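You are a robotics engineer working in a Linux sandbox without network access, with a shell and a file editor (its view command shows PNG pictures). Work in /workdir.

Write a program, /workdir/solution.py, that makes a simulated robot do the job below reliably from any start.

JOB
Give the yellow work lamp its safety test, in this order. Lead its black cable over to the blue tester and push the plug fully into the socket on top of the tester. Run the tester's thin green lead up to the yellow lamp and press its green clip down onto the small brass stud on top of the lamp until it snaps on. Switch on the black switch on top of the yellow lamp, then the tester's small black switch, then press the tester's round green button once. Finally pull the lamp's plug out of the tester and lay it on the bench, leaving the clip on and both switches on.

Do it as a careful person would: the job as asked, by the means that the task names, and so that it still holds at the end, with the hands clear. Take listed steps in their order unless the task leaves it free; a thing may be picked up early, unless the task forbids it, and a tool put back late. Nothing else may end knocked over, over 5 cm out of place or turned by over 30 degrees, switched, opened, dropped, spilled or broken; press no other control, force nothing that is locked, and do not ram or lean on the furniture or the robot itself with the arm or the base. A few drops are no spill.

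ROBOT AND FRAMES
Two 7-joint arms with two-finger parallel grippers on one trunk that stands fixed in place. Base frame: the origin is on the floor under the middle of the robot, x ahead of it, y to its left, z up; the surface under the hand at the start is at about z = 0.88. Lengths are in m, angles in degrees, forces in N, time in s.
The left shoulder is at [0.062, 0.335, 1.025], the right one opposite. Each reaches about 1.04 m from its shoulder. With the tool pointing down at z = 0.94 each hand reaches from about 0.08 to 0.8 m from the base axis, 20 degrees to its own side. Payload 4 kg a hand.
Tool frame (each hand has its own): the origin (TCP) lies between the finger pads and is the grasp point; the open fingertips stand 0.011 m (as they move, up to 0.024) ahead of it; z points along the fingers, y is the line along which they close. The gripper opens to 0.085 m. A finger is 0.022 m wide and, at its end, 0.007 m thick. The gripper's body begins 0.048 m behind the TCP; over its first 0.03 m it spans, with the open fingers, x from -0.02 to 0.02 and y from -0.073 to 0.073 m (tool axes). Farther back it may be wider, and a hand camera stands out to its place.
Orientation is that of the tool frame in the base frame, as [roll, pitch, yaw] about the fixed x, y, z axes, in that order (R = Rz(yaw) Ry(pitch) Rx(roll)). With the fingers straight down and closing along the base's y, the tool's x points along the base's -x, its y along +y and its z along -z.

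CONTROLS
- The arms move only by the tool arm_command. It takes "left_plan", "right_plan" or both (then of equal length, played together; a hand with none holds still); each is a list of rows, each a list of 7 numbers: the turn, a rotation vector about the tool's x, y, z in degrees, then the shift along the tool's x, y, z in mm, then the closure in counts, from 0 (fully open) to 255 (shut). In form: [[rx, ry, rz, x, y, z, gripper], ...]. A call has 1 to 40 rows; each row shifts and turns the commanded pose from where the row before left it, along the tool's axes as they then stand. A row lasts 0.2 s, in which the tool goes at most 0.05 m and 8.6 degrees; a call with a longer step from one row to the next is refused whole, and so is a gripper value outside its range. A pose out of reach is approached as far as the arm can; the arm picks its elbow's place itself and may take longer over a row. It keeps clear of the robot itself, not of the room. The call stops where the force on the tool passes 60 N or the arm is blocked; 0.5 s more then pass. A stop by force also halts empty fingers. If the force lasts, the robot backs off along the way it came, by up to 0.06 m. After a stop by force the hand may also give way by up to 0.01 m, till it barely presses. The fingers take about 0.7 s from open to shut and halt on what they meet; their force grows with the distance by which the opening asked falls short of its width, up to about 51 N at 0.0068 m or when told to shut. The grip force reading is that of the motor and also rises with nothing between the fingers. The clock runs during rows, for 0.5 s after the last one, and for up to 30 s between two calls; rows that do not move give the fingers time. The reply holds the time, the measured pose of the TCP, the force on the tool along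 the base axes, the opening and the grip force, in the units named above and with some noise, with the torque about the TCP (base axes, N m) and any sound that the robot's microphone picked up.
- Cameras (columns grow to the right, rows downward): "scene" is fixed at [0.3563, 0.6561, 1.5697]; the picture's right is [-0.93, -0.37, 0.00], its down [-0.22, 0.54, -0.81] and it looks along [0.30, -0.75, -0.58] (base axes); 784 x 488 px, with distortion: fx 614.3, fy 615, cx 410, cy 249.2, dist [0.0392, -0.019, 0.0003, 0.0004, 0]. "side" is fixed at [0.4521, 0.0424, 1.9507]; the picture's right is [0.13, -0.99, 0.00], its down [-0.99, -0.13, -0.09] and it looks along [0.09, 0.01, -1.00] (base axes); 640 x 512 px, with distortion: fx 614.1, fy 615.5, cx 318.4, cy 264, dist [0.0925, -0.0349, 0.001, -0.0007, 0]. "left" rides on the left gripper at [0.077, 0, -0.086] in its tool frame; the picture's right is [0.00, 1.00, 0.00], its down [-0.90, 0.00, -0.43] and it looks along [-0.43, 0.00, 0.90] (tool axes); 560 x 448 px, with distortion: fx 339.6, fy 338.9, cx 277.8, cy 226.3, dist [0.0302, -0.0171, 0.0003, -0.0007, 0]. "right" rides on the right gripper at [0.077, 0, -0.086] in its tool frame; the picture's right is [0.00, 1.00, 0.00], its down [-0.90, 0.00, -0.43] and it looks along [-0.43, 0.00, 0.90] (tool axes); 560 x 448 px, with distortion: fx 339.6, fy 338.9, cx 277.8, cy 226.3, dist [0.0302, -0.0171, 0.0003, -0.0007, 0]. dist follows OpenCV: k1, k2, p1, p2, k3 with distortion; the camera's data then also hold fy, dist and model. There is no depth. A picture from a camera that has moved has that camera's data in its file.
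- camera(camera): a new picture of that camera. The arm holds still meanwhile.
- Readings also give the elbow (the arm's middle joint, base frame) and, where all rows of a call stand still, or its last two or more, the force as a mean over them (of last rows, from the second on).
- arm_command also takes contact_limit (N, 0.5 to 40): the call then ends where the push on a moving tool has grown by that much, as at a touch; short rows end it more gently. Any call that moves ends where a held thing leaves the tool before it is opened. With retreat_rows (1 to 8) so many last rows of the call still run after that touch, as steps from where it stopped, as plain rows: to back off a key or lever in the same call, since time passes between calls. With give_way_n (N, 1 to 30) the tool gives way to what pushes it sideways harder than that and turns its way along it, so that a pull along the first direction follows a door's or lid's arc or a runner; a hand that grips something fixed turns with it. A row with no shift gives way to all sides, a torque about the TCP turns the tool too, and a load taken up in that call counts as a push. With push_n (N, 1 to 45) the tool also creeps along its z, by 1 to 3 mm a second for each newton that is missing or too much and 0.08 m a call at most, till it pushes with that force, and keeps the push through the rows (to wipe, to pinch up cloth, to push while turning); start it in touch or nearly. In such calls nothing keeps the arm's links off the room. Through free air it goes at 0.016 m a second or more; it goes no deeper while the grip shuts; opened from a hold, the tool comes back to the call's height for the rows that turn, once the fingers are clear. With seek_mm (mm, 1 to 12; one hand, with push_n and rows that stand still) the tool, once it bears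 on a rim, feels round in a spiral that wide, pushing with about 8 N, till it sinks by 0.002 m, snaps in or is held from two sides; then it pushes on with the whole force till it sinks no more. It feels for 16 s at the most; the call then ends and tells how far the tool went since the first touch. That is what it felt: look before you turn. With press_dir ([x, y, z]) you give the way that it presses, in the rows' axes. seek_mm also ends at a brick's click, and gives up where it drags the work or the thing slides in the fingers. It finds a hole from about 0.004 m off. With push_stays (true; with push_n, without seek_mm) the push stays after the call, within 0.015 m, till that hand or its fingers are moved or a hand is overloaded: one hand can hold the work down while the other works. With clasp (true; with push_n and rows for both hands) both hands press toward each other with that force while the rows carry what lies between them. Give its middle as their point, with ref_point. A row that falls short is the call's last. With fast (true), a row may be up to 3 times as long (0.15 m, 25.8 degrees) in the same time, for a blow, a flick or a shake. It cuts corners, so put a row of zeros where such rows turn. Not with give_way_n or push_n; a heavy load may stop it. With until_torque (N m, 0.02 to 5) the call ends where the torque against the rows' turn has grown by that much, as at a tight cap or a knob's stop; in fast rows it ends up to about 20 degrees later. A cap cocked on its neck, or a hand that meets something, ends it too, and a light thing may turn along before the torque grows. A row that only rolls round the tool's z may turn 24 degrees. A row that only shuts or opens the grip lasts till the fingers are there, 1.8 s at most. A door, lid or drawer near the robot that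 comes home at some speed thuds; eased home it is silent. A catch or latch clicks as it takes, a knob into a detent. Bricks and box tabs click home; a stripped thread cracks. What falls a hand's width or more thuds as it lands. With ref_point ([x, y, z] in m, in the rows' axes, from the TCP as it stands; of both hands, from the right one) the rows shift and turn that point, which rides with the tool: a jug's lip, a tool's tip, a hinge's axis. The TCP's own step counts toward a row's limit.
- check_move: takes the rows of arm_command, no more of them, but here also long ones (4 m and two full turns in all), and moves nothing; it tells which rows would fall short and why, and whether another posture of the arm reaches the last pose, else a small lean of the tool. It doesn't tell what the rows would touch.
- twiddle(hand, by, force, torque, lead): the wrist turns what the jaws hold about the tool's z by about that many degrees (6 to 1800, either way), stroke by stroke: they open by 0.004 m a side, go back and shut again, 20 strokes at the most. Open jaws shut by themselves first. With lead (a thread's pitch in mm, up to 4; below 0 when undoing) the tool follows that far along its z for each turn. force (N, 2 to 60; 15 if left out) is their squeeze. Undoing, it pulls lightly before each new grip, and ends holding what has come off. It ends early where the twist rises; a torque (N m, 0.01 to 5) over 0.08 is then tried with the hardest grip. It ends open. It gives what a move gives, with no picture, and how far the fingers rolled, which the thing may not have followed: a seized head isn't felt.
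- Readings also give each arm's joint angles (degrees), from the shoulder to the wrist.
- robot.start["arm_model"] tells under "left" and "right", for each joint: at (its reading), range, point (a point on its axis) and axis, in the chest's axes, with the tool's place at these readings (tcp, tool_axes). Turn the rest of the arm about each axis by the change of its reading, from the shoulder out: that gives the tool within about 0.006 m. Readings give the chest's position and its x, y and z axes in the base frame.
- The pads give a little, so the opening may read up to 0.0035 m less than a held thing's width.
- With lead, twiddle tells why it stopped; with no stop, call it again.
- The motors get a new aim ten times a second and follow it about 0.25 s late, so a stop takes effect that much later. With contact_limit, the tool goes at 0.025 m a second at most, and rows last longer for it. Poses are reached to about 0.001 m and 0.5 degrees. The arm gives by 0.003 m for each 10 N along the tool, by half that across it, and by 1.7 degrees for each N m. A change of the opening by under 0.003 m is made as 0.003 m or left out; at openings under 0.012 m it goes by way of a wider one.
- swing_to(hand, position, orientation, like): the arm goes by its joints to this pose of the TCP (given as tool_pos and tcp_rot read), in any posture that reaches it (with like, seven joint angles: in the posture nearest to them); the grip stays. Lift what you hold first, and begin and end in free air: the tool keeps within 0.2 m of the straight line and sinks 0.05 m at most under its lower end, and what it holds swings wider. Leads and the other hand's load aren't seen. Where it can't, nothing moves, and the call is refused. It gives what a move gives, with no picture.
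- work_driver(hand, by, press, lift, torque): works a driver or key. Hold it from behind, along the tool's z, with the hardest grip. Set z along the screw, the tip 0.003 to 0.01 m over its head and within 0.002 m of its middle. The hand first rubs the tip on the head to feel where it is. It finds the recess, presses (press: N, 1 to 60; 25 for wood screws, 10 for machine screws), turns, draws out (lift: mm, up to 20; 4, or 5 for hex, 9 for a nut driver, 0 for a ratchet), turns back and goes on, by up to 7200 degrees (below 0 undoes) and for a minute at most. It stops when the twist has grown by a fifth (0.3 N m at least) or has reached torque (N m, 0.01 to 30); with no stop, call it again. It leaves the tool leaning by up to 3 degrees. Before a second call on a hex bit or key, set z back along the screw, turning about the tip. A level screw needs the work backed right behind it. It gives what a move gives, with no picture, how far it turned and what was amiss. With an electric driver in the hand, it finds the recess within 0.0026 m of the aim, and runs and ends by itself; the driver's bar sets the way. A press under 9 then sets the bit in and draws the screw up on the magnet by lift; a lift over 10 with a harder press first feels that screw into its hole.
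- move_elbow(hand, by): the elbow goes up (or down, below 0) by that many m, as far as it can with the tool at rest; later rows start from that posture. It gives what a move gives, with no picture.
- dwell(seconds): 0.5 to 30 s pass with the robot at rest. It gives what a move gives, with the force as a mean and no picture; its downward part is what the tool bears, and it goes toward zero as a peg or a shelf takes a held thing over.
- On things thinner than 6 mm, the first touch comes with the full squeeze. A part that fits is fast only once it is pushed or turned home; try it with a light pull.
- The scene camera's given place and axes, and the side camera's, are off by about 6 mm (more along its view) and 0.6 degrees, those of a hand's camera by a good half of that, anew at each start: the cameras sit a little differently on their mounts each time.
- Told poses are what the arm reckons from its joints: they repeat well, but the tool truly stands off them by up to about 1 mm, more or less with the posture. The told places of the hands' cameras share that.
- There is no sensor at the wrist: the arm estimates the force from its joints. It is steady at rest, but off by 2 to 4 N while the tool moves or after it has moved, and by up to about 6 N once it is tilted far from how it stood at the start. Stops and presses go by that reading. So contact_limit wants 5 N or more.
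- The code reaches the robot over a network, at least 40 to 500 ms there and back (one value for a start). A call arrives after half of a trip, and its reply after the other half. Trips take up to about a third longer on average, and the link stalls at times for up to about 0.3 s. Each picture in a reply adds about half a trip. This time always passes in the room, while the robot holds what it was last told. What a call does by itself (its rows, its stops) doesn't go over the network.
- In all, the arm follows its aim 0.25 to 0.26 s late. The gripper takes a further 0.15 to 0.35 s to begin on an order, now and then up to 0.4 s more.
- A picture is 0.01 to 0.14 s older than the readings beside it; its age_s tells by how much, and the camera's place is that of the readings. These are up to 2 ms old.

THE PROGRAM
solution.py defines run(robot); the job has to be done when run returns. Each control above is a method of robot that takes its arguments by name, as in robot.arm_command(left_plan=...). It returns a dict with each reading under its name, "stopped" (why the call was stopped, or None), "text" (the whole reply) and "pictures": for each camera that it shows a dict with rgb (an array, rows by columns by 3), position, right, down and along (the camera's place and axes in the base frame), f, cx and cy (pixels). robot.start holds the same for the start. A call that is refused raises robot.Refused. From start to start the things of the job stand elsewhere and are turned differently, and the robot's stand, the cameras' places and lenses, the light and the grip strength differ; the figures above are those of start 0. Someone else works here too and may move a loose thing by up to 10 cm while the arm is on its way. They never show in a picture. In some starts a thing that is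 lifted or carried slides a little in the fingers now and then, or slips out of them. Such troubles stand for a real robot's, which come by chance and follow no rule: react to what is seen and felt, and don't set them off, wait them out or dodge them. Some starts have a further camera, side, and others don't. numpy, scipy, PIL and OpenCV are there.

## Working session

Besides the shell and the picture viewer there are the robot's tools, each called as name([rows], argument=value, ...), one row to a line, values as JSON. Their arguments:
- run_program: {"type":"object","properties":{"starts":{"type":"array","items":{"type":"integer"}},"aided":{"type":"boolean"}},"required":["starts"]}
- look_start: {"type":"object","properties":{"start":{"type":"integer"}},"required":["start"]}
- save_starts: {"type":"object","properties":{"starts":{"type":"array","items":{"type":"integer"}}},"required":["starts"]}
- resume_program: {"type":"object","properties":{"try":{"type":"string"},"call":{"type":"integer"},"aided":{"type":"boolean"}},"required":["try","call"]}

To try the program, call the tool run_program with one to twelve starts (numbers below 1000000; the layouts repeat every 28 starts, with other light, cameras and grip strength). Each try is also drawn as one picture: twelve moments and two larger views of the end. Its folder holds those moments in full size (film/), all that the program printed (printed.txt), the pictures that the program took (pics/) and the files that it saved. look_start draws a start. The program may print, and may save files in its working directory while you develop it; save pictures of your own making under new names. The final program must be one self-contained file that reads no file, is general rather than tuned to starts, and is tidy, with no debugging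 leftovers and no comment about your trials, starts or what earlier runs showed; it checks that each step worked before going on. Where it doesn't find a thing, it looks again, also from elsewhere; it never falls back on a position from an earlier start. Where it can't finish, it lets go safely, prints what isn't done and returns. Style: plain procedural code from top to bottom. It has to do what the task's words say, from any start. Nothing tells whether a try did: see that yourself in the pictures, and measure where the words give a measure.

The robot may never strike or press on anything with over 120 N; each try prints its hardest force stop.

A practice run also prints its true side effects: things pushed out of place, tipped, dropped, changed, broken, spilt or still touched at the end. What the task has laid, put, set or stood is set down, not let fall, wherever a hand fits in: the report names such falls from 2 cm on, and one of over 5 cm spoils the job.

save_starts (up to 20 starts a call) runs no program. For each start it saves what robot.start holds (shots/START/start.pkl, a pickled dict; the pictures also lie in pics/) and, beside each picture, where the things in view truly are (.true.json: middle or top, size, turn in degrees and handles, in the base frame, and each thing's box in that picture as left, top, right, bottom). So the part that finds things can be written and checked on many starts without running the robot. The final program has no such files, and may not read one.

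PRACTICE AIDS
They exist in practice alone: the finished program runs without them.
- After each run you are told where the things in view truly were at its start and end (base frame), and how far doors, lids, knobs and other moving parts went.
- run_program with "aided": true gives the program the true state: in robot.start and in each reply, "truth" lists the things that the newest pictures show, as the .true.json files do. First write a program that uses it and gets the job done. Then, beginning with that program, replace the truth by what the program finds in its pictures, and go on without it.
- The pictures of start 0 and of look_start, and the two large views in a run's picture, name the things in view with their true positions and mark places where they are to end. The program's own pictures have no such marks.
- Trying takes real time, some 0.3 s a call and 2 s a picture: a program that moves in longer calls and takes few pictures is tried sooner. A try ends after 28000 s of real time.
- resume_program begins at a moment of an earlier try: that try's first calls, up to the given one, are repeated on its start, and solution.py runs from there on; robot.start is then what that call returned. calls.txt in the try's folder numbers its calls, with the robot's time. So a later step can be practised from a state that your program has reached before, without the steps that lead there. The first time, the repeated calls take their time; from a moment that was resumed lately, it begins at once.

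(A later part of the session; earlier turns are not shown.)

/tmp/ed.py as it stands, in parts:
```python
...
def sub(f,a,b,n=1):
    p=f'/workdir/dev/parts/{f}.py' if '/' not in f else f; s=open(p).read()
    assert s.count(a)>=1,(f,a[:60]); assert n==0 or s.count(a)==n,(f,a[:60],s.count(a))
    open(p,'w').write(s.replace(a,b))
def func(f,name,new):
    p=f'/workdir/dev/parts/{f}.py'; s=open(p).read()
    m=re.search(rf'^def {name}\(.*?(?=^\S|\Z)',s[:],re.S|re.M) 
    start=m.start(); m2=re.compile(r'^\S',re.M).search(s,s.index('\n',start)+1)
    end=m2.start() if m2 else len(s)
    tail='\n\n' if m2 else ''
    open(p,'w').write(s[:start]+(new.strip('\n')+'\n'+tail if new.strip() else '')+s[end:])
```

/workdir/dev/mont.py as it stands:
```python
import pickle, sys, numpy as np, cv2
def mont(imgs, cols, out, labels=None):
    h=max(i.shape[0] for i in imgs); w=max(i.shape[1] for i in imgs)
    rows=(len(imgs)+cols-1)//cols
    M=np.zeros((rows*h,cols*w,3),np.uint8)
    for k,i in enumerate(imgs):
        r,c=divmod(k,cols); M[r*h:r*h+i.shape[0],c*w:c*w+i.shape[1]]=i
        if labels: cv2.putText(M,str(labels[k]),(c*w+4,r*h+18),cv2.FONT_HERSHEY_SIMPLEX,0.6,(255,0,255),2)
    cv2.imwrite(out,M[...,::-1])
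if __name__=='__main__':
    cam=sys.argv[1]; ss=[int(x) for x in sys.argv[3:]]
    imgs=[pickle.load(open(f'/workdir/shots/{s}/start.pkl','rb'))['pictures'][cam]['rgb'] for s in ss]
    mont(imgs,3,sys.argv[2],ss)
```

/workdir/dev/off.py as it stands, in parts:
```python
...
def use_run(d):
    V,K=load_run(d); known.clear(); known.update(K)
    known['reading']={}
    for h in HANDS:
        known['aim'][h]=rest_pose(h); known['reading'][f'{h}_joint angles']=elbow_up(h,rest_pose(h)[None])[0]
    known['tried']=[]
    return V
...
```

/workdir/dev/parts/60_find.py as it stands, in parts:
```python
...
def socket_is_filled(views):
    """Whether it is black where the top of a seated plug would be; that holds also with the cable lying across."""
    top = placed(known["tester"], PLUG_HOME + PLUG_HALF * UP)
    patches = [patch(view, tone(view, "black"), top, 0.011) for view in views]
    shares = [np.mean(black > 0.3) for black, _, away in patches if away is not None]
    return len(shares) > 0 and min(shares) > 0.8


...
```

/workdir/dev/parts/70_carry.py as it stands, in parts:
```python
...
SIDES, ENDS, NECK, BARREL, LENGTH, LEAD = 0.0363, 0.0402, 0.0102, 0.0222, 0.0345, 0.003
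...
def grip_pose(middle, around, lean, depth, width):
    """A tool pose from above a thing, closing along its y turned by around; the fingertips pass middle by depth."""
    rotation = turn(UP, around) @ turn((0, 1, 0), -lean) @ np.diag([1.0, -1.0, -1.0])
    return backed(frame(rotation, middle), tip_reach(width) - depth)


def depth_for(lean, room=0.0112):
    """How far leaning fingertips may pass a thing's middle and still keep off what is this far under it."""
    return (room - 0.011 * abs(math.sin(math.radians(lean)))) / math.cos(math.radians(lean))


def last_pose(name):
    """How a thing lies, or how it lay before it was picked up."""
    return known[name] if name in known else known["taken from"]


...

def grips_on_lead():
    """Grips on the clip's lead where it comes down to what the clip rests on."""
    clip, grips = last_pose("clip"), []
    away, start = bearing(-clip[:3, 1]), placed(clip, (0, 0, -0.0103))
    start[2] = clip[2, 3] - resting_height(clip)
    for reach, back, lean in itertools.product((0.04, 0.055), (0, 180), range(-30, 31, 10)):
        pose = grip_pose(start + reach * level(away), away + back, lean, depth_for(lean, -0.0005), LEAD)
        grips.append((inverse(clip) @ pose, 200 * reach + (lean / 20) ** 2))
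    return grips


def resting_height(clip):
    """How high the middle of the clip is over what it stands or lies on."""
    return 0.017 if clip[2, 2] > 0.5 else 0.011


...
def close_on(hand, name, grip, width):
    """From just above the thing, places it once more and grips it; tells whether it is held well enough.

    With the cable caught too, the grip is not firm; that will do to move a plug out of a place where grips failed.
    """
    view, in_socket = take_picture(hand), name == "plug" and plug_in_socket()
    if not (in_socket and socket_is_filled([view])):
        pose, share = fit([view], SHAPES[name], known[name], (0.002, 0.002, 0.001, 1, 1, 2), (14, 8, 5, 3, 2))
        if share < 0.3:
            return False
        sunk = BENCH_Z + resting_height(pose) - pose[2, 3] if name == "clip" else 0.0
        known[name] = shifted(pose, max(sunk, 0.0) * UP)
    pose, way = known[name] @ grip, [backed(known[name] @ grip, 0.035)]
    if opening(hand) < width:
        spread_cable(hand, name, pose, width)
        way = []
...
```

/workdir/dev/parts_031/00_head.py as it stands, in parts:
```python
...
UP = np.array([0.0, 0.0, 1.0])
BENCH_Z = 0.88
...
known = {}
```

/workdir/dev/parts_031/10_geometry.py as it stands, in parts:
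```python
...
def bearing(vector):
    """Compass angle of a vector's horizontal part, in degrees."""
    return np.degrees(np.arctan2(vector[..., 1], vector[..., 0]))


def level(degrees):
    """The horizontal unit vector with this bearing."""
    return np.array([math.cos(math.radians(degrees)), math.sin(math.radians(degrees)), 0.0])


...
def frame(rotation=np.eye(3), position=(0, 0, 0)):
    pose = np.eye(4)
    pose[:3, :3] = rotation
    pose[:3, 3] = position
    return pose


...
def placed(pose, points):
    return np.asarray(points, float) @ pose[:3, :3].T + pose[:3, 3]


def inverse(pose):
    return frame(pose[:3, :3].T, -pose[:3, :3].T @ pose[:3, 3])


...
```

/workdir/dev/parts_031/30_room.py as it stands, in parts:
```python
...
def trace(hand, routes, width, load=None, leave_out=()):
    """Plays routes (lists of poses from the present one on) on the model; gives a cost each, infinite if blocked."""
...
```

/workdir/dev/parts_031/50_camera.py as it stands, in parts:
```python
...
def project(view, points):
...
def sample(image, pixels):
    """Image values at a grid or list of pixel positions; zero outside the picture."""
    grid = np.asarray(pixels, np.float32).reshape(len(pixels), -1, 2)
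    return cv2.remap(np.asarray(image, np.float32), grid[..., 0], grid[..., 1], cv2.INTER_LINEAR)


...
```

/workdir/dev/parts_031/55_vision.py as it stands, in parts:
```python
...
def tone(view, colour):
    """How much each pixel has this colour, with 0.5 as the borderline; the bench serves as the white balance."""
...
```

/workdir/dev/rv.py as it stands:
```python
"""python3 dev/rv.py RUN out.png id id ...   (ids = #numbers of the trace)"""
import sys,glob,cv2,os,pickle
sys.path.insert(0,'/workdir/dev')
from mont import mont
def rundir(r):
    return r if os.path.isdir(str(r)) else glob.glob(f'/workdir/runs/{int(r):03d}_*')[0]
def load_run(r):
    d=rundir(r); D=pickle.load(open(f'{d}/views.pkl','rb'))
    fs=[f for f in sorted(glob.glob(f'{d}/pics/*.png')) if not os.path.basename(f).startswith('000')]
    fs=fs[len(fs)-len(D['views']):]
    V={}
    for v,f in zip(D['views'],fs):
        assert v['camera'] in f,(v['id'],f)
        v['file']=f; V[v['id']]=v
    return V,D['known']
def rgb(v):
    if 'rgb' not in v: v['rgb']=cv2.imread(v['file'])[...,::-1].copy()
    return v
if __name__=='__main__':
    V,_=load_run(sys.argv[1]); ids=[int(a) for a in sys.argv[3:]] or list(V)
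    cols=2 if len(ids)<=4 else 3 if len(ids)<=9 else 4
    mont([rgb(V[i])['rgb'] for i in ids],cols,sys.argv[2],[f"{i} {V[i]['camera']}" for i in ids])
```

View /tmp/a.png

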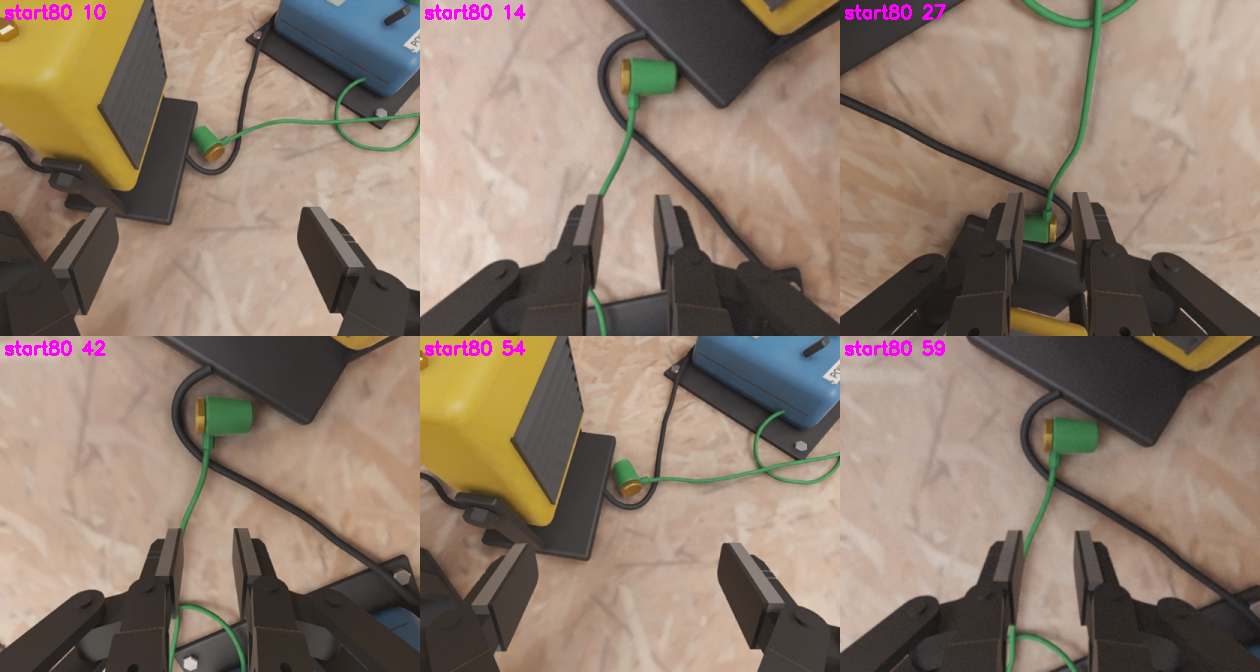

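```bash
cd /workdir; cat dev/parts/50_camera.py dev/parts/55_vision.py
```

```text
# ---------------------------------------------------------------- cameras

def take_picture(camera):
    """A new view: the picture, the camera's corrected pose and, for a hand camera, the hand's state."""
    picture = call("camera", camera=camera)["pictures"][camera]
    view = {"camera": camera, "fy": picture["f"], "dist": np.zeros(5), **picture}
    view["told"] = frame(unit([view["right"], view["down"], view["along"]]).T, view["position"])
    view["pose"] = view["told"] @ known["mount error"].get(camera, np.eye(4))
    view["screens"] = [screen for hand in HANDS for screen in hand_boxes(hand, camera)]
    if camera in HANDS:
        view["tool"] = measured(camera)
    if camera not in known["gain"]:
        balance(view)
    return view


def project(view, points):
    local = (np.asarray(points, float) - view["pose"][:3, 3]) @ view["pose"][:3, :3]
    depth = np.maximum(local[..., 2], 1e-3)
    x, y = np.clip(local[..., 0] / depth, -1.5, 1.5), np.clip(local[..., 1] / depth, -1.5, 1.5)
    k1, k2, p1, p2, k3 = view["dist"]
    square = x * x + y * y
    scale = 1 + square * (k1 + square * (k2 + square * k3))
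    across = x * scale + 2 * p1 * x * y + p2 * (square + 2 * x * x)
    down = y * scale + p1 * (square + 2 * y * y) + 2 * p2 * x * y
    return np.stack([view["f"] * across + view["cx"], view["fy"] * down + view["cy"]], axis=-1)


def camera_rays(view, pixels):
    """Directions of these pixels in the camera's own axes."""
    lens = np.array([[view["f"], 0, view["cx"]], [0, view["fy"], view["cy"]], [0, 0, 1]])
    flat = cv2.undistortPoints(np.asarray(pixels, float).reshape(-1, 1, 2), lens, np.array(view["dist"], float))
    return unit(np.c_[flat[:, 0], np.ones(len(flat))])


def on_plane(pose, rays, height):
    """Where rays from a camera pose meet a level plane."""
    rays = rays @ pose[:3, :3].T
    return pose[:3, 3] + rays * ((height - pose[2, 3]) / rays[:, 2])[:, None]


def sample(image, pixels):
    """Image values at a grid or list of pixel positions; zero outside the picture."""
    grid = np.asarray(pixels, np.float32).reshape(len(pixels), -1, 2)
    return cv2.remap(np.asarray(image, np.float32), grid[..., 0], grid[..., 1], cv2.INTER_LINEAR)


def viewing_pose(target, distance, heading, tilt, roll=0.0):
    """The tool pose from which the hand camera has target in clear view, just beyond the fingertips."""
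    pose = tool_pose(target, heading, tilt, roll)
    return shifted(pose, -pose[:3, :3] @ (CAMERA_PLACE + distance * CAMERA_SIGHT))


def calibrate(hand, views):
    """Finds how the hand camera sits on its mount, from the grain of the bench as seen from several poses."""
    finder = cv2.SIFT_create(1500, contrastThreshold=0.008)
    features = []
    for view in views:
        spots, looks = finder.detectAndCompute(cv2.cvtColor(view["rgb"], cv2.COLOR_RGB2GRAY), None)
        features.append((camera_rays(view, [spot.pt for spot in spots]), looks))
    pairs = []
    for first, second in itertools.combinations(range(len(views)), 2):
        matches = cv2.BFMatcher(crossCheck=True).match(features[first][1], features[second][1])
        rays = features[first][0][[m.queryIdx for m in matches]], features[second][0][[m.trainIdx for m in matches]]
        gap = on_plane(views[first]["told"], rays[0], BENCH_Z) - on_plane(views[second]["told"], rays[1], BENCH_Z)
        close = np.linalg.norm(gap, axis=1) < 0.02
        pairs.append((views[first]["told"], rays[0][close], views[second]["told"], rays[1][close]))

    def misfit(guess):
        error, height = small_move(guess[:6]), BENCH_Z + guess[6]
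        gaps = [(on_plane(one @ error, rays, height) - on_plane(two @ error, others, height))[:, :2].ravel()
                for one, rays, two, others in pairs]
        return np.concatenate(gaps + [guess * [0.1, 0.1, 0.1, 0.05, 0.05, 0.05, 0.2]])

    guess = np.zeros(7)
    for scale in (0.004, 0.0015, 0.0005):
        guess = least_squares(misfit, guess, loss="cauchy", f_scale=scale, x_scale=0.001).x
    known["mount error"][hand] = small_move(guess[:6])
    for view in views:
        view["pose"] = view["told"] @ known["mount error"][hand]


# ---------------------------------------------------------------- finding shapes in pictures

def tone(view, colour):
    """How much each pixel has this colour, with 0.5 as the borderline; the bench serves as the white balance."""
    if colour not in view:
        red, green, blue = np.moveaxis(view["rgb"] * known["gain"][view["camera"]], -1, 0)
        most, least = np.maximum.reduce([red, green, blue]), np.minimum.reduce([red, green, blue])
        excess = {"black": lambda: (128 - 2 * most + least - 2 * np.maximum(blue - red - 10, 0)) / 110,
                  "yellow": lambda: ((np.minimum(red, green) - blue) / (green + 20) - 0.41) / 0.35,
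                  "green": lambda: ((green - np.maximum(red, blue)) / (green + 20) - 0.13) / 0.42,
                  "blue": lambda: ((blue - red) / (blue + 20) - 0.25) / 0.45,
                  "red": lambda: ((red - np.maximum(green, blue)) / (red + 20) - 0.42) / 0.2}
        view[colour] = np.clip(0.5 + excess[colour](), -1.0, 1.1).astype(np.float32)
    return view[colour]


def in_picture(view, pixels, border=2):
    height, width = view["rgb"].shape[:2]
    return ((pixels > border) & (pixels < np.array([width, height]) - 1 - border)).all(axis=-1)


def grid(xs, ys, height):
    return np.stack(np.broadcast_arrays(xs[:, None], ys[None], height), axis=-1)


def balance(view):
    """Sets a camera's colour gains from a view that is mostly bench."""
    pixels = project(view, grid(np.arange(0.4, 0.86, 0.01), np.arange(-0.4, 0.45, 0.01), BENCH_Z))
    colours = sample(view["rgb"], pixels)[in_picture(view, pixels)]
    wood = colours[(colours[:, 0] > np.maximum(colours[:, 1], 90)) & (colours[:, 1] > 0.9 * colours[:, 2])]
    gain = np.array([205, 170, 145]) / np.median(wood, axis=0) if len(wood) > 50 else np.full(3, 1.15)
    known["gain"][view["camera"]] = gain.astype(np.float32)


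def hand_boxes(hand, camera):
    """Boxes round the parts of a hand that can hide things from a camera."""
    tip, half = tip_reach(opening(hand)), opening(hand) / 2
    parts = [((-0.0125, half - 0.0012, tip - 0.04), (0.0125, half + 0.009, tip + 0.0015)),
             ((-0.02, half - 0.001, -0.06), (0.02, half + 0.035, tip - 0.034))]
    boxes = [box(measured(hand) @ frame(turn(UP, side)), low, high) for side in (0, 180) for low, high in parts]
    if camera != hand:
        boxes += [box(measured(hand), (-0.045, -0.06, -0.3), (0.045, 0.06, -0.055)),
                  box(measured(hand), (0.0, -0.035, -0.13), (0.105, 0.035, -0.08))]
    return boxes


def hidden(origin, points, boxes):
    """Which points cannot be seen from origin for these boxes."""
    covered = np.zeros(np.shape(points)[:-1], bool)
    for to_box, half in boxes:
        start = placed(to_box, origin)
        step = placed(to_box, points) - start + 1e-12
        low, high = (-half - start) / step, (half - start) / step
        enter, leave = np.minimum(low, high).max(axis=-1), np.maximum(low, high).min(axis=-1)
        covered |= (enter < leave) & (enter < 1) & (leave > 0)
    return covered


def over_bench(points):
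    if "tester" not in known:
        return np.ones(points.shape[:-1], bool)
    return box_distance(box(known["tester"], *BENCH_TOP), points) < 0


def likely_places(views, colour, heights, size, count=1, solids=()):
    """Level poses where a patch of this colour and size (length, width) stands out in most views, the best first.

    It is not sought within the solids, which are boxes, nor expected in views where they hide it.
    """
    cell = min(0.005, size[1] / 6)
    xs, ys = np.arange(0.27, 1.02, cell), np.arange(-0.55, 0.66, cell)
    rim = np.arange(-size[0] / 2 - 0.025, size[0] / 2 + 0.025, cell)
    rim = grid(rim - rim.mean(), rim - rim.mean(), 0.0)
    found = []
    for height in heights:
        points, shown, seen = grid(xs, ys, height), 0.0, 0.0
        free = over_bench(points) & (room_at(points, solids) > size[1] / 4 if solids else True)
        for view in views:
            pixels = project(view, points)
            visible = in_picture(view, pixels) & free
            if "tool" in view:
                visible &= (pixels[..., 1] < view["cy"] + 55) | (np.abs(pixels[..., 0] - view["cx"]) < 100)
            visible[visible] = ~hidden(view["pose"][:3, 3], points[visible], solids)
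            shown = shown + visible * np.clip(2 * sample(tone(view, colour), pixels) - 0.5, 0, 1)
            seen = seen + visible
        share = (shown / np.maximum(seen, min(2.3, len(views)))).astype(np.float32) ** 2
        for yaw in range(0, 180, 10) if size[0] > size[1] else [0]:
            beyond = (np.abs(rim @ turn(UP, yaw))[..., :2] - np.array(size) / 2).max(axis=-1)
            inner, outer = beyond < -0.002, (beyond > 0.008) & (beyond < 0.022)
            score = cv2.filter2D(share, -1, inner / inner.sum() - outer / outer.sum())
            for _ in range(count):
                best = np.unravel_index(np.argmax(score), score.shape)
                found.append((score[best], frame(turn(UP, yaw), points[best])))
                score[np.linalg.norm(points - points[best], axis=-1) < 0.04] = 0
    places = []
    for score, pose in sorted(found, key=lambda entry: -entry[0]):
        if score > 0.12 and all(np.linalg.norm(pose[:2, 3] - other[:2, 3]) > 0.03 for other in places):
            places.append(pose)
    return places[:count]


def rounded_box(half, radius, middle=(0, 0, 0)):
    round_off = unit([step for step in itertools.product(range(4), repeat=3) if sum(step) == 3])
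    return np.vstack([(np.array(half) - radius + radius * round_off) * signs
                      for signs in itertools.product((-1, 1), repeat=3)]) + middle


def rod(axis, *rings):
    """Corners of a turned body: each ring is its middle and its radius."""
    across = unit(np.cross(axis, [0.6, 0.48, 0.64]))
    spokes = np.array([turn(axis, degrees) @ across for degrees in range(0, 360, 15)])
    return np.vstack([middle + radius * spokes for middle, radius in rings])


def outline(view, parts, pose, spacing):
    """Points on the visible silhouette of a thing made of convex parts (in its own frame), and their normals."""
    hulls = []
    for part in parts:
        flat = project(view, placed(pose, part))
        order = cv2.convexHull(flat.astype(np.float32), returnPoints=False)[:, 0]
        order = np.r_[order, order[0]]
        hulls.append((part[order], flat[order], unit(np.diff(flat[order], axis=0))[:, ::-1] * [1, -1]))
    points, normals = [], []
    for hull in hulls:
        corners, flat, outward = hull
        run_up = np.r_[0, np.cumsum(np.linalg.norm(np.diff(flat, axis=0), axis=1))]
        at = np.arange(0, run_up[-1] - 1e-6, max(spacing, run_up[-1] / 250))
        spots = np.stack([np.interp(at, run_up, column) for column in corners.T], axis=-1)
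        pixels = project(view, placed(pose, spots))
        free = in_picture(view, pixels, 5)
        for other in hulls:
            if other is not hull:
                free &= ((pixels[:, None] - other[1][:-1]) * other[2]).sum(axis=-1).max(axis=1) > 1.5
        points.append(spots[free])
        normals.append(outward[np.searchsorted(run_up, at, "right") - 1][free])
    points, normals = np.vstack(points), np.vstack(normals)
    visible = ~hidden(view["pose"][:3, 3], placed(pose, points), view["screens"])
    return points[visible], normals[visible]


def edges_near(view, colour, pixels, normals, reach):
    """How far out along each normal the colour ends (px), and whether it ends within reach at all."""
    steps = np.arange(-reach - 2, reach + 2.1, 0.5)
    profile = sample(tone(view, colour), pixels[:, None] + steps[:, None] * normals[:, None])
    fall = profile[:, :-6] - profile[:, 6:]
    proper = (profile[:, :-6] > 0.25) & (profile[:, 6:] < 0.5) & (fall > 0.25)
    merit = (proper * fall / (1 + (steps[3:-3] / reach) ** 2))[:, 1:-1]
    rows, best = np.arange(len(pixels)), np.argmax(merit, axis=1) + 1
    before, peak, after = fall[rows, best - 1], fall[rows, best], fall[rows, best + 1]
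    fine = np.clip(0.5 * (after - before) / np.maximum(2 * peak - before - after, 1e-3), -1.5, 1.5)
    return steps[best + 3] + 0.5 * fine, merit.max(axis=1) > 0


def fit(views, shape, pose, leeway, reaches=(12, 8, 5, 3, 2)):
    """Moves a shape till its silhouette lies on the edges of its colour; gives the pose and the share that does.

    leeway is how far the pose may be off, as a shift (m) and a turn (degrees) in the shape's own axes.
    """
    colour, parts, floor = shape
    scale, first, guess, share = np.array(leeway) * np.r_[np.ones(3), np.radians(np.ones(3))], pose, np.zeros(6), 0.0
    for reach in reaches:
        slopes, gaps, total = [], [], 0
        nudged = np.array([first @ small_move(scale * (guess + step)) for step in 1e-3 * np.eye(6)])
        for view in views:
            points, normals = outline(view, parts, pose, 2.0)
            points, normals = points[points[:, 2] > floor], normals[points[:, 2] > floor]
            if len(points):
                pixels = project(view, placed(pose, points))
                gap, found = edges_near(view, colour, pixels, normals, reach)
                moved = project(view, points @ nudged[:, :3, :3].transpose(0, 2, 1) + nudged[:, None, :3, 3])
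                slopes.append((1e3 * (moved - pixels) * normals).sum(axis=-1).T[found])
                gaps.append(gap[found])
                total += len(points)
        if sum(map(len, gaps)) < 15:
            return pose, 0.0
        slopes, gaps, change = np.vstack(slopes), np.concatenate(gaps), np.zeros(6)
        for _ in range(4):
            weighted = slopes.T * 0.3 / (1 + ((gaps - slopes @ change) / (0.35 * reach)) ** 2)
            change = np.linalg.solve(weighted @ slopes + np.eye(6), weighted @ gaps - guess)
        guess = guess + change
        pose = first @ small_move(scale * guess)
        share = np.exp(-0.5 * ((gaps - slopes @ change) / 1.1) ** 2).sum() / max(total, 40)
    return pose, share
```

```bash
cd /workdir; cat dev/parts/60_find.py
```

```text
# ---------------------------------------------------------------- finding the things

# A shape is its colour, its convex parts, and the height in its own frame under which its outline is not used.
SHAPES = {
    "tester": ("blue", [rounded_box((0.0835, 0.132, 0.03), 0.0095, (0, 0.0685, 0.0304))], 0.045),
    "lamp": ("yellow", [rounded_box((0.06, 0.025, 0.03), 0.008, (0, 0, 0.1397))], 0.155),
    "switch": ("black", [rounded_box((0.0057, 0.0037, 0.01), 0.0016, (0, 0, 0.01))], -1),
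    "plug": ("black", [rounded_box(PLUG_HALF, 0.006),
                       rod((0, 1, 0), ((0, -0.019, 0.001), 0.0054), ((0, -0.034, 0.001), 0.0054))], -1),
    "clip": ("green", [rod(UP, ((0, 0, -0.012), 0.0113), ((0, 0, 0.0144), 0.01), ((0, 0, 0.017), 0.008)),
                       rod((0, 1, 0), ((0, -0.01, -0.0103), 0.0037), ((0, -0.02, -0.0103), 0.0037))], -1),
}
ON_BENCH = (0.01, 0.01, 0.0002, 0.1, 0.1, 6)


def survey(shift=0.0):
    """Both hands look over the bench from several poses, and so do the fixed cameras."""
    for hand in HANDS:
        want_fingers(hand, OPEN)
        if not park(hand):
            return
    views = [take_picture(camera) for camera in known["fixed cameras"]]
    for position, heading, tilt in SURVEY:
        move_both({hand: mirrored(hand, np.array(position) + [shift, 0, 0], heading, tilt) for hand in HANDS})
        views += [take_picture(hand) for hand in HANDS]
    move_both({hand: rest_pose(hand) for hand in HANDS})
    for hand in HANDS:
        if hand not in known["mount error"]:
            calibrate(hand, [view for view in views if view["camera"] == hand])
    known["survey"] = views
    find_lamp(views)
    for place in likely_places(views, "red", [BENCH_Z + 0.165], (0.116, 0.048)):
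        known["other lamp"] = shifted(place, -0.165 * UP)


def patch(view, image, middle, radius):
    """An image's values on a level square round a point, with their places and distances from it."""
    steps = np.arange(-radius, radius, 0.0004)
    points = grid(middle[0] + steps, middle[1] + steps, middle[2])
    pixels = project(view, points)
    clear = in_picture(view, pixels).all() and not hidden(view["pose"][:3, 3], middle, view["screens"])
    return sample(image, pixels), points, np.linalg.norm(points - middle, axis=-1) if clear else None


def find_tester():
    """Places the tester by the outline of its case and then by the two holes of its socket."""
    views = [view for view in known["survey"] if view["camera"] in HANDS]
    for place in likely_places(known["survey"], "blue", [BENCH_Z + 0.06], (0.26, 0.16)):
        for yaw in (-90, 90):
            pose = place @ frame(turn(UP, yaw)) @ frame(position=(0, -0.0685, -0.06))
            pose, share = fit(views, SHAPES["tester"], pose, ON_BENCH)
            middles = []
            for view in views:
                black, points, away = patch(view, tone(view, "black"), placed(pose, SOCKET), 0.018)
                if away is not None:
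                    holes = np.clip(black + 0.3, 0, 1) * (away < 0.018)
                    if 100 < holes.sum() < 500:
                        middles.append(np.average(points.reshape(-1, 3), axis=0, weights=holes.ravel()))
            if share > 0.3 and len(middles) >= 2:
                known["tester"] = frame(pose[:3, :3], np.median(middles, axis=0) - SOCKET)
                return True
    return False


def stud_evidence(views, lamp):
    """Above zero where the pictures show a dark spot at the stud's place on the lamp, below where they show none."""
    evidence = 0.0
    for view in views:
        bright, _, away = patch(view, view["rgb"][..., :2].sum(axis=-1), placed(lamp, STUD), 0.016)
        green = patch(view, tone(view, "green"), placed(lamp, STUD), 0.008)[0]
        if away is not None and green.max() < 0.5:
            contrast = 1 - bright[away < 0.004].mean() / np.median(bright[(away > 0.013) & (away < 0.016)])
            evidence += np.clip(contrast - 0.08, -0.08, 0.15)
    return evidence


def place_lamp(pose, views):
    """Notes the lamp's pose: with the clip, once that is on, and till then turned round if the stud is opposite."""
    turned = pose @ frame(turn(UP, 180))
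    if known["clip is on"]:
        known["clip"] = pose @ inverse(known["lamp"]) @ known["clip"]
    elif stud_evidence(views, turned) > stud_evidence(views, pose) + 0.04:
        pose = turned
    known["lamp"] = pose


def find_lamp(views):
    near = [view for view in views if view["camera"] in HANDS]
    for place in likely_places(views, "yellow", [BENCH_Z + 0.165], (0.116, 0.048)):
        pose, share = fit(near, SHAPES["lamp"], shifted(place, -0.165 * UP), ON_BENCH, (25, 16, 12, 8, 5, 3, 2))
        if share > 0.3:
            sides = (pose, pose @ frame(turn(UP, 180)))
            place_lamp(min(sides, key=lambda side: turn_between(side, known.get("lamp", pose))), near)
            return True
    return False


def look_at(hand, target, distance, wish, load=None, leave_out=(), unseen=()):
    """A picture of target from a free pose; wish gives a cost for the direction from target to the camera.

    Where there is room, the camera stays farther off than that distance, which keeps the fingers over loops of cable.
    """
    poses = np.array([viewing_pose(target, distance + more, heading, tilt)
                      for more in (0, 0.045) for heading in range(-135, 136, 15) for tilt in range(10, 81, 10)])
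    cameras = poses[:, :3, :3] @ CAMERA_PLACE + poses[:, :3, 3]
    cost = 2 * awkwardness(hand, poses, OPEN if load is None else opening(hand), load, leave_out)
    cost += wish(unit(cameras - target)) + distance_between(poses, aim(hand)) + turn_between(poses, aim(hand)) / 150
    cost += (np.maximum(BENCH_Z + 0.15 - poses[:, 2, 3], 0) / 0.04) ** 2
    rim = target + 0.02 * np.array([level(degrees) for degrees in range(0, 360, 60)])
    screens = obstacles(leave_out + unseen) + hand_boxes(other_hand(hand), hand)[-2:]
    for index in np.flatnonzero(np.isfinite(cost)):
        cost[index] += 4 * hidden(cameras[index], rim, screens).mean()
    for index in np.argsort(cost)[:min(3, np.isfinite(cost).sum())]:
        before = known["reading"]
        if travel(hand, poses[index], load, leave_out):
            return take_picture(hand)
        if known["reading"]["stopped"] and known["reading"] is not before:
            break
    return None


def from_above(directions):
    return (angle_between(directions, UP) / 25) ** 2


def nearer_hand(target):
    return min(HANDS, key=lambda hand: np.linalg.norm(target - shoulder(hand)))


def check_lamp(hand, load=None, leave_out=()):
    """Looks at the lamp from above and places it anew, wherever it now stands."""
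    for _ in range(3):
        before = known["lamp"]
        view = look_at(hand, placed(before, LAMP_PIVOT), 0.22, from_above, load, leave_out, ("lamp switch", "clip"))
        if view is None:
            return None
        near, far = (fit([view], SHAPES["lamp"], before, ON_BENCH, wide + (8, 5, 3, 2)) for wide in ((), (25, 12)))
        pose, share = far if far[1] > near[1] + 0.04 else near
        if share > 0.5 and distance_between(pose, before) < 0.02:
            place_lamp(pose, [view])
            return view
        if not find_lamp([view]):
            find_lamp([view] + [take_picture(camera) for camera in known["fixed cameras"] + [other_hand(hand)]])
    return None


def resting_poses(name, position):
    """Ways in which the plug or the clip is likely to lie here, each with a handicap for how seldom it does."""
    if name == "plug":
        leans = [(turn((1, 0, 0), tilt), 0.0) for tilt in (0, 20, 40, 70, -25, -70)]
        leans += [(turn((0, 1, 0), roll), 0.03) for roll in (-90, 90)]
    else:
        leans = [(np.eye(3), 0.0)] + [(turn((0, 1, 0), 90) @ turn(UP, roll), 0.03) for roll in range(0, 360, 60)]
    return [(frame(turn(UP, yaw) @ lean, position), handicap) for lean, handicap in leans for yaw in range(0, 360, 20)]


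def contrast(views, shape, pose):
    """A rough measure of how well a shape covers its colour and no more."""
    colour, parts, _ = shape
    total = 0.0
    for view in views:
        points, normals = outline(view, parts, pose, 4.0)
        if len(points):
            pixels = project(view, placed(pose, points))[:, None] + np.array([-3, 3])[:, None] * normals[:, None]
            inside, outside = np.clip(sample(tone(view, colour), pixels), 0, 1).mean(axis=0)
            total += inside - 0.5 * outside
    return total / len(views)


def pin_evidence(views, pose):
    """How clearly something thin stands out where the pins of a plug in this pose would be."""
    total = 0.0
    for view, tip in itertools.product(views, PIN_TIPS):
        points = placed(pose, tip + np.outer(np.linspace(0.002, 0.014, 7), UP))
        across = 0.0045 * unit(np.cross(pose[:3, 2], points[0] - view["pose"][:3, 3]))
        strip = points[:, None] + np.array([-1, 0, 1])[:, None] * across
        covered = hidden(view["pose"][:3, 3], strip, view["screens"] + [box(pose, -PLUG_HALF, PLUG_HALF)])
        left, pin, right = np.moveaxis(sample(view["rgb"], project(view, strip)), 1, 0)
        standout = np.minimum(np.abs(pin - left).mean(axis=1), np.abs(pin - right).mean(axis=1))
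        total += np.sum(np.clip(standout / 10 - 1, -1, 2)[~covered.any(axis=1)])
    return total


def pins_side(views, pose):
    """The plug's outline is the same upside down; this picks the pose whose pins show and stand on, not in, things."""
    def merit(side):
        lowest = room_at(placed(side, np.vstack([PIN_TIPS, *SHAPES["plug"][1]])), obstacles(("socket",))).min()
        return pin_evidence(views, side) / 10 + side[2, 2] + min(lowest + 0.004, 0) / 0.003 - abs(lowest) / 0.008

    return max((pose, pose @ frame(turn((0, 1, 0), 180))), key=merit)


def scored_fits(views, name, guesses, reaches):
    """Fits from the most promising guesses, each with a score: the share of its outline that fits, plus pins seen."""
    shape, fits = SHAPES[name], []
    for pose, handicap in sorted(guesses, key=lambda guess: guess[1] / 2 - contrast(views, shape, guess[0]))[:10]:
        pose, score = fit(views, shape, pose, (0.005, 0.005, 0.005, 12, 8, 12), reaches)
        if name == "plug":
            pose = pins_side(views, pose)
            score += np.clip(pin_evidence(views, pose) / 200, 0, 0.25)
        fits.append((score - handicap, pose))
    return fits


def pose_in(views, name, position):
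    """The pose of the plug or the clip near a position and its score; poor fits are tried again, turned all ways."""
    radius = 0.0205 if name == "plug" else 0.013
    ball = (SHAPES[name][0], [rounded_box(np.full(3, radius), radius)], -1)
    middle = fit(views, ball, frame(position=position), (0.01, 0.01, 0.01, 0, 0, 0), (24, 16, 12))[0][:3, 3]
    fits = scored_fits(views, name, resting_poses(name, middle), (12, 8, 5, 3, 2))
    for _ in range(6):
        fits.sort(key=lambda entry: -entry[0])
        if not 0.2 < fits[0][0] < 0.68:
            break
        guesses = [(pose @ frame(rotation) @ small_move(known["random"].normal(0, 3 * [0.003] + 3 * [0.2])), 0.03)
                   for _, pose in fits[:10] for rotation in Rotation.create_group("O").as_matrix()]
        fits += scored_fits(views, name, guesses, (7, 5, 3, 2))
    score, pose = max(fits, key=lambda entry: entry[0])
    return pose, score


def cable_near(views, middle):
    """Points round a place that are black in all of these views, and not for a known thing: a cable."""
    steps = np.arange(-0.06, 0.061, 0.003)
    heights = np.arange(max(BENCH_Z + 0.003, middle[2] - 0.03), middle[2] + 0.07, 0.003)
    points = np.array([grid(middle[0] + steps, middle[1] + steps, height) for height in heights])
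    dark = boxes_of("plate", "foot", "yoke", "switch", "plug")
    if "plug" in known:
        dark.append(box(known["plug"], (-0.008, -0.055, -0.008), (0.008, 0.0, 0.009)))
    black = len(views) > 1
    for view in views:
        pixels = project(view, points.reshape(len(heights), -1, 3))
        black = black & (sample(cv2.dilate(tone(view, "black"), np.ones((3, 3))), pixels) > 0.5)
    points = points.reshape(len(heights), -1, 3)[black]
    for view in views:
        origin = view["pose"][:3, 3]
        points = points[~hidden(origin, origin + 3 * (points - origin), view["screens"] + dark)]
    return points


def places_for(name, views, count):
    """Where these views suggest the plug or the clip: on the bench, on the tester, in the socket or on the lamp."""
    size, heights = (0.036, (0.018, 0.031, 0.08, 0.109)) if name == "plug" else (0.022, (0.016, 0.076, 0.19))
    solids = boxes_of("head", "foot", "yoke", "plate", "tester", "socket", "button", "outlet", "gun", "wall")
    places = likely_places(views, SHAPES[name][0], BENCH_Z + np.array(heights), (size, size), count, solids)
    return [place[:3, 3] for place in places if np.linalg.norm(place[:3, 3] - placed(known["tester"], BUTTON)) > 0.03]


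def socket_goals():
    """The plug's two poses in the socket, each with a cost; its cable had better leave toward the wall."""
    return [(known["tester"] @ frame(turn(UP, yaw), PLUG_HOME), cost) for yaw, cost in ((90, 0), (-90, 4))]


def above_home(pose):
    return pose[2, 3] - placed(known["tester"], PLUG_HOME)[2]


def seated(pose):
    """The plug's pose when it is home, the same way round as this one."""
    return min((goal for goal, _ in socket_goals()), key=lambda goal: turn_between(goal, pose))


def plug_in_socket():
    """Whether the plug, as last seen, stands with its pins in the socket."""
    plug = known.get("plug")
    return plug is not None and distance_between(plug, seated(plug)) < 0.017 and turn_between(plug, seated(plug)) < 25


def socket_is_filled(views):
    """Whether it is black where the top of a seated plug would be; that holds also with the cable lying across."""
    top = placed(known["tester"], PLUG_HOME + PLUG_HALF * UP)
    patches = [patch(view, tone(view, "black"), top, 0.011) for view in views]
    shares = [np.mean(black > 0.3) for black, _, away in patches if away is not None]
    return len(shares) > 0 and min(shares) > 0.8


def two_more_views(hand, place, views):
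    """Adds close views of a place: the very first from above, and each other one from well aside of those so far."""
    def apart(ways):
        sights = [view["pose"][:3, 3] - place for view in views]
        return sum((np.maximum(42 - angle_between(ways, sight), 0) / 12) ** 2 for sight in sights)

    for _ in range(2):
        view = look_at(hand, place, 0.2, apart if views else from_above)
        if view is None:
            break
        views = views + [view]
    return views


def map_cable(hand, name, views):
    """Notes where the black cable runs near a thing; beside the clip, a third view tells that more exactly."""
    middle = known[name][:3, 3]
    known["cable"] = cable_near(views, middle)
    if name == "clip" and len(views) == 2 and np.sum(np.linalg.norm(known["cable"] - middle, axis=1) < 0.04) > 10:
        across = unit(np.cross(*(view["pose"][:3, 3] - middle for view in views)))
        third = look_at(hand, middle, 0.22, lambda ways: (np.maximum(0.55 - np.abs(ways @ across), 0) / 0.12) ** 2,
                        unseen=(name,))
        if third:
            known["cable"] = cable_near(views + [third], middle)


def best_find(name, views, place, radius):
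    """The best pose that these views give the plug or the clip near a place, clear of other things, and its score."""
    best, best_score = frame(position=place), 0.0
    for near in places_for(name, views, 3) if views else []:
        if math.dist(near[:2], place[:2]) < radius and best_score < 0.68:
            pose, score = pose_in(views, name, near)
            if score > best_score and room_at(pose[:3, 3], obstacles()) > 0.005:
                best, best_score = pose, score
    return best, best_score


def look_closely(name, place, least_score, allowance=0.0, follow=True):
    """Places the plug or the clip from close views of a place; tells whether it is there.

    Its fit needs that score, less the allowance if it lies right at the place. What shows only near the rim of the
    pictures is followed up with new ones, and so is a doubtful fit.
    """
    hand = nearer_hand(place)
    want_fingers(hand, OPEN)
    if distance_between(aim(other_hand(hand)), frame(position=place)) < 0.35:
        park(other_hand(hand))
    views = two_more_views(hand, place, [])
    in_socket = name == "plug" and socket_is_filled(views)
    pose, score = best_find(name, views, place, 0.16 if follow else 0.06)
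    away = math.dist(pose[:3, 3], place)
    needed = 0.62 if in_socket else least_score - allowance * np.clip((0.1 - away) / 0.06, 0, 1)
    promising = score > (needed if in_socket else needed - 0.12)
    if promising and away > 0.06 and follow:
        return look_closely(name, pose[:3, 3], least_score, 0.05, False)
    if promising and score < 0.6:
        views = two_more_views(hand, pose[:3, 3], views)
        pose, score = best_find(name, views, pose[:3, 3], 0.06)
        needed = min(needed, least_score - 0.045 * (len(views) - 2))
    if score > needed:
        known[name] = pose
    elif in_socket:
        fits = [fit(views, SHAPES[name], goal, (0.001, 0.001, 0.005, 2, 2, 2)) for goal, _ in socket_goals()]
        known[name] = max(fits, key=lambda entry: entry[1])[0]
    if name == "plug" and plug_in_socket():
        known[name] = shifted(seated(known[name]), above_home(known[name]) * UP)
    if name in known:
        map_cable(hand, name, views)
    return name in known


def find_loose(name):
    """Finds the plug or the clip: where it was last, else by the views of the whole bench, else by new ones."""
    least_score, shifts = 0.55, (None, 0.0, 0.05)
    if name in known:
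        if look_closely(name, known.pop(name)[:3, 3], least_score, 0.17):
            return True
        shifts = (0.0, 0.05, -0.03)
    for shift in shifts:
        if shift is not None:
            survey(shift)
        if any(look_closely(name, place, least_score) for place in places_for(name, known["survey"], 4)[:3]):
            return True
        least_score -= 0.07
    return False


def switch_is_on(view, pivot):
    off, on = (fit([view], SHAPES["switch"], pivot @ frame(turn((1, 0, 0), lean)), (0.001,) * 3 + (2,) * 3, (4, 2))[1]
               for lean in (30, -30))
    return on > max(off, 0.2)
```

```bash
cd /workdir; cat dev/ed.py dev/off.py; cat dev/parts/10_geometry.py | sed -n 1,97p
```

```text
import re,sys
def sub(f,a,b,n=1):
    p=f'/workdir/dev/parts/{f}.py' if '/' not in f else f; s=open(p).read()
    assert s.count(a)>=1,(f,a[:60]); assert n==0 or s.count(a)==n,(f,a[:60],s.count(a))
    open(p,'w').write(s.replace(a,b))
def func(f,name,new):
    p=f'/workdir/dev/parts/{f}.py'; s=open(p).read()
    m=re.search(rf'^def {name}\(.*?(?=^\S|\Z)',s[:],re.S|re.M) 
    start=m.start(); m2=re.compile(r'^\S',re.M).search(s,s.index('\n',start)+1)
    end=m2.start() if m2 else len(s)
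    tail='\n\n' if m2 else ''
    open(p,'w').write(s[:start]+(new.strip('\n')+'\n'+tail if new.strip() else '')+s[end:])
import sys,os,pickle; sys.path.insert(0,'/workdir/dev')
import numpy as np
from rv import load_run, rgb
src=''.join(open('/workdir/dev/parts/'+f).read() for f in sorted(os.listdir('/workdir/dev/parts')) if f.endswith('.py')); exec(src)
def use_run(d):
    V,K=load_run(d); known.clear(); known.update(K)
    known['reading']={}
    for h in HANDS:
        known['aim'][h]=rest_pose(h); known['reading'][f'{h}_joint angles']=elbow_up(h,rest_pose(h)[None])[0]
    known['tried']=[]
    return V
def short(x): return f"[{np.round(x[:3, 3] * 1000, 1).tolist()} {np.round(Rotation.from_matrix(x[:3, :3]).as_euler('xyz', degrees=True), 1).tolist()}]"
def why(hand,pose,width,leave=()):
    q=elbow_up(hand,pose[None]); tool,p,_=arm_chain(hand,q); c,r=arm_balls(tool,p,width)
    best=min(((box_distance(b,c)[0]-r).min(),n,int((box_distance(b,c)[0]-r).argmin())) for n,b in named_boxes().items() if n not in leave)
    return f"wrist {np.linalg.norm(pose[:3,3]-WRIST_TO_TCP*pose[:3,2]-shoulder(hand)):.3f} q {np.round(q[0]).astype(int).tolist()} room {best[0]:.3f} {best[1]} ball {best[2]}"
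def overlay(vs,name,poses,out,size=70,z=4):
    rows=[]
    for v in vs:
        c=np.clip(project(v,poses[0][:3,3]).astype(int),0,np.array(v['rgb'].shape[1::-1])-1); ims=[]
        for im in (v['rgb'],np.repeat((np.clip(tone(v,SHAPES[name][0]),0,1)*255).astype(np.uint8)[...,None],3,2)):
            im=cv2.copyMakeBorder(im,size,size,size,size,0)[c[1]:c[1]+2*size,c[0]:c[0]+2*size]; im=cv2.resize(im,None,fx=z,fy=z,interpolation=cv2.INTER_CUBIC)
            for p,col in zip(poses,((255,0,0),(0,255,0),(0,128,255))):
                pts,_=outline(v,SHAPES[name][1],p,3.0)
                for q in project(v,placed(p,pts)): cv2.circle(im,tuple(((q-c+size+0.5)*z).astype(int)),2,col,-1)
            ims.append(im)
        rows.append(np.vstack(ims))
    cv2.imwrite(out,np.hstack(rows)[...,::-1])


# ---------------------------------------------------------------- geometry

def unit(vector):
    vector = np.asarray(vector, float)
    return vector / np.maximum(np.linalg.norm(vector, axis=-1, keepdims=True), 1e-12)


def wrapped(degrees):
    return (degrees + 180.0) % 360.0 - 180.0


def bearing(vector):
    """Compass angle of a vector's horizontal part, in degrees."""
    return np.degrees(np.arctan2(vector[..., 1], vector[..., 0]))


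def level(degrees):
    """The horizontal unit vector with this bearing."""
    return np.array([math.cos(math.radians(degrees)), math.sin(math.radians(degrees)), 0.0])


def angle_between(first, second):
    return np.degrees(np.arccos(np.clip(np.sum(unit(first) * unit(second), axis=-1), -1, 1)))


def turn(axis, degrees):
    return Rotation.from_rotvec(unit(axis) * math.radians(degrees)).as_matrix()


def frame(rotation=np.eye(3), position=(0, 0, 0)):
    pose = np.eye(4)
    pose[:3, :3] = rotation
    pose[:3, 3] = position
    return pose


def small_move(six):
    """The pose made of a shift (m) and a rotation vector (rad)."""
    return frame(Rotation.from_rotvec(six[3:]).as_matrix(), six[:3])


def shifted(pose, by):
    return frame(position=by) @ pose


def backed(pose, distance):
    """A tool pose drawn back along its fingers."""
    return pose @ frame(position=(0, 0, -distance))


def placed(pose, points):
    return np.asarray(points, float) @ pose[:3, :3].T + pose[:3, 3]


def inverse(pose):
    return frame(pose[:3, :3].T, -pose[:3, :3].T @ pose[:3, 3])


def turn_between(first, second):
    trace = np.sum(first[..., :3, :3] * second[..., :3, :3], axis=(-2, -1))
    return np.degrees(np.arccos(np.clip((trace - 1) / 2, -1, 1)))


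def distance_between(first, second):
    return np.linalg.norm(first[..., :3, 3] - second[..., :3, 3], axis=-1)


def tool_pose(position, heading, tilt, roll=0.0):
    """Fingers leaning by tilt toward heading; with no roll the camera is on the upper side."""
    down = np.diag([1.0, -1.0, -1.0])
    return frame(turn(UP, heading) @ turn([0, 1, 0], -tilt) @ down @ turn(UP, roll), position)


def between(first, second, shares):
    """Poses on the straight way from first to second; both may be stacks of poses."""
    first, second = np.broadcast_arrays(first, second)
    spin = Rotation.from_matrix(np.swapaxes(first[..., :3, :3], -1, -2) @ second[..., :3, :3]).as_rotvec()
    poses = []
    for share in shares:
        pose = first + share * (second - first)
        pose[..., :3, :3] = first[..., :3, :3] @ Rotation.from_rotvec(spin * share).as_matrix()
        poses.append(pose)
    return poses


def box(pose, low, high):
    """An obstacle: a box between two corners given in the axes of pose."""
    low, high = np.array(low, float), np.array(high, float)
    return inverse(pose @ frame(position=(low + high) / 2)), (high - low) / 2


def box_distance(obstacle, points):
    to_box, half = obstacle
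    beyond = np.abs(placed(to_box, points)) - half
    return np.linalg.norm(np.maximum(beyond, 0), axis=-1) + np.minimum(beyond.max(axis=-1), 0)
```

```bash
cd /workdir; cp -r dev/parts dev/parts_033; cat > /tmp/e1.py <<'EOF'
import sys; sys.path.insert(0,'/workdir/dev')
from ed import *
sub('60_find','''def map_cable(hand, name, views):
    """Notes where the black cable runs near a thing; beside the clip, a third view tells that more exactly."""
    middle = known[name][:3, 3]
''','''def follow_lead(views, clip):
    """Points on the clip's green lead, a centimetre apart from the clip on."""
    course = [placed(clip, (0, y, -0.0103)) for y in (-0.01, -0.02)]
    greens = [cv2.GaussianBlur(tone(view, "green"), (0, 0), 1.5) for view in views]
    for _ in range(5):
        ahead = np.array([course[-1] + 0.01 * level(bearing(course[-1] - course[-2]) + bend) + rise * UP
                          for bend in range(-40, 41, 5) for rise in np.arange(-0.006, 0.0041, 0.001)])
        ahead[:, 2] = np.maximum(ahead[:, 2], BENCH_Z + 0.0015)
        green = sum(sample(image, project(view, ahead)) for image, view in zip(greens, views))
        course.append(ahead[np.argmax(green)])
    return np.array(course)


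def map_cable(hand, name, views):
    """Notes where the cables run near a thing; beside the clip, a third view tells that more exactly."""
    middle = known[name][:3, 3]
    if name == "clip":
        known["lead"] = follow_lead(views, known[name])
''')
func('70_carry','grips_on_lead','''def grips_on_lead():
    """Grips on the clip's lead, with the fingertips down to what the clip rests on."""
    clip, lead, grips = last_pose("clip"), known["lead"], []
    for index, back, lean in itertools.product((3, 4, 5), (0, 180), range(-30, 31, 10)):
        spot = (*lead[index, :2], clip[2, 3] - resting_height(clip))
        pose = grip_pose(spot, bearing(lead[index + 1] - lead[index - 1]) + back, lean, depth_for(lean, -0.0005), LEAD)
        grips.append((inverse(clip) @ pose, 2 * (index + 1) + (lean / 20) ** 2))
    return grips
''')
sub('70_carry','''    if not (in_socket and socket_is_filled([view])):
        pose, share''','''    if width != LEAD and not (in_socket and socket_is_filled([view])):
        pose, share''')
EOF
python3 /tmp/e1.py
cat > /tmp/t1.py <<'EOF'
import sys; sys.path.insert(0,'/workdir/dev')
from off import *
import re,glob
ims=[]
for run in sys.argv[1:]:
    V=use_run('runs/'+run)
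    L=open(f'runs/{run}/trace.txt').read().splitlines()
    last=None;n=0
    for l in L:
        m=re.search(r'best_find clip \(([v\d,]+)\).*-> \(\[\[([^\]]*)\] \[([^\]]*)\]\],([\d.]+)\)',l)
        if m and float(m.group(4))>0.4 and n<2:
            ids=[int(x[1:]) for x in m.group(1).split(',')]
            pose=frame(Rotation.from_euler('xyz',eval(m.group(3)),degrees=True).as_matrix(),np.array(eval(m.group(2)))/1000)
            vs=[V[i] for i in ids]; c=follow_lead(vs,pose); n+=1
            for v in vs[:2]:
                im=v['rgb'].copy(); px=project(v,c); ce=np.clip(px[3].astype(int),0,[559,447])
                im=cv2.copyMakeBorder(im,70,70,70,70,0)[ce[1]:ce[1]+140,ce[0]:ce[0]+140]; im=cv2.resize(im,None,fx=1.5,fy=1.5)
                for q in px: cv2.circle(im,tuple(((q-ce+70.5)*1.5).astype(int)),2,(255,0,0),-1)
                ims.append(im)
while len(ims)%6: ims.append(ims[0]*0)
cv2.imwrite('/tmp/a.png',np.vstack([np.hstack(ims[i:i+6]) for i in range(0,len(ims),6)])[...,::-1])
EOF
grep -m2 "best_find clip" runs/033_start80/trace.txt | cut -c1-250; python3 /tmp/t1.py 033_start80 032_start77 032_start78 032_start82 032_start84 032_start86 031_start70 031_start66
```

```text
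 268.4    best_find clip (v4,v7) [0.619, 0.181, 0.891] -> ([[619.3, 181.0, 891.3] [-63.5, 84.5, -75.8]],0.782) cpu 0.6
 312.9    best_find clip (v21,v23) [0.621, 0.18, 0.891] -> ([[617.2, 179.9, 890.8] [166.5, 86.9, 141.3]],0.859) cpu 0.7Traceback (most recent call last):
  File "/tmp/t1.py", line 14, in <module>
    vs=[V[i] for i in ids]; c=follow_lead(vs,pose); n+=1
                              ~~~~~~~~~~~^^^^^^^^^
  File "<string>", line 1165, in follow_lead
  File "<string>", line 692, in tone
KeyError: 'rgb'
```

```bash
cd /workdir; cat dev/rv.py; sed -i 's/vs=\[V\[i\] for i in ids\];/vs=[V[i] for i in ids]; [rgb(v) for v in vs];/' /tmp/t1.py; python3 /tmp/t1.py 033_start80 032_start77 032_start78 032_start82 032_start84 032_start86 031_start70 031_start66
```

```text
"""python3 dev/rv.py RUN out.png id id ...   (ids = #numbers of the trace)"""
import sys,glob,cv2,os,pickle
sys.path.insert(0,'/workdir/dev')
from mont import mont
def rundir(r):
    return r if os.path.isdir(str(r)) else glob.glob(f'/workdir/runs/{int(r):03d}_*')[0]
def load_run(r):
    d=rundir(r); D=pickle.load(open(f'{d}/views.pkl','rb'))
    fs=[f for f in sorted(glob.glob(f'{d}/pics/*.png')) if not os.path.basename(f).startswith('000')]
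    fs=fs[len(fs)-len(D['views']):]
    V={}
    for v,f in zip(D['views'],fs):
        assert v['camera'] in f,(v['id'],f)
        v['file']=f; V[v['id']]=v
    return V,D['known']
def rgb(v):
    if 'rgb' not in v: v['rgb']=cv2.imread(v['file'])[...,::-1].copy()
    return v
if __name__=='__main__':
    V,_=load_run(sys.argv[1]); ids=[int(a) for a in sys.argv[3:]] or list(V)
    cols=2 if len(ids)<=4 else 3 if len(ids)<=9 else 4
    mont([rgb(V[i])['rgb'] for i in ids],cols,sys.argv[2],[f"{i} {V[i]['camera']}" for i in ids])
```

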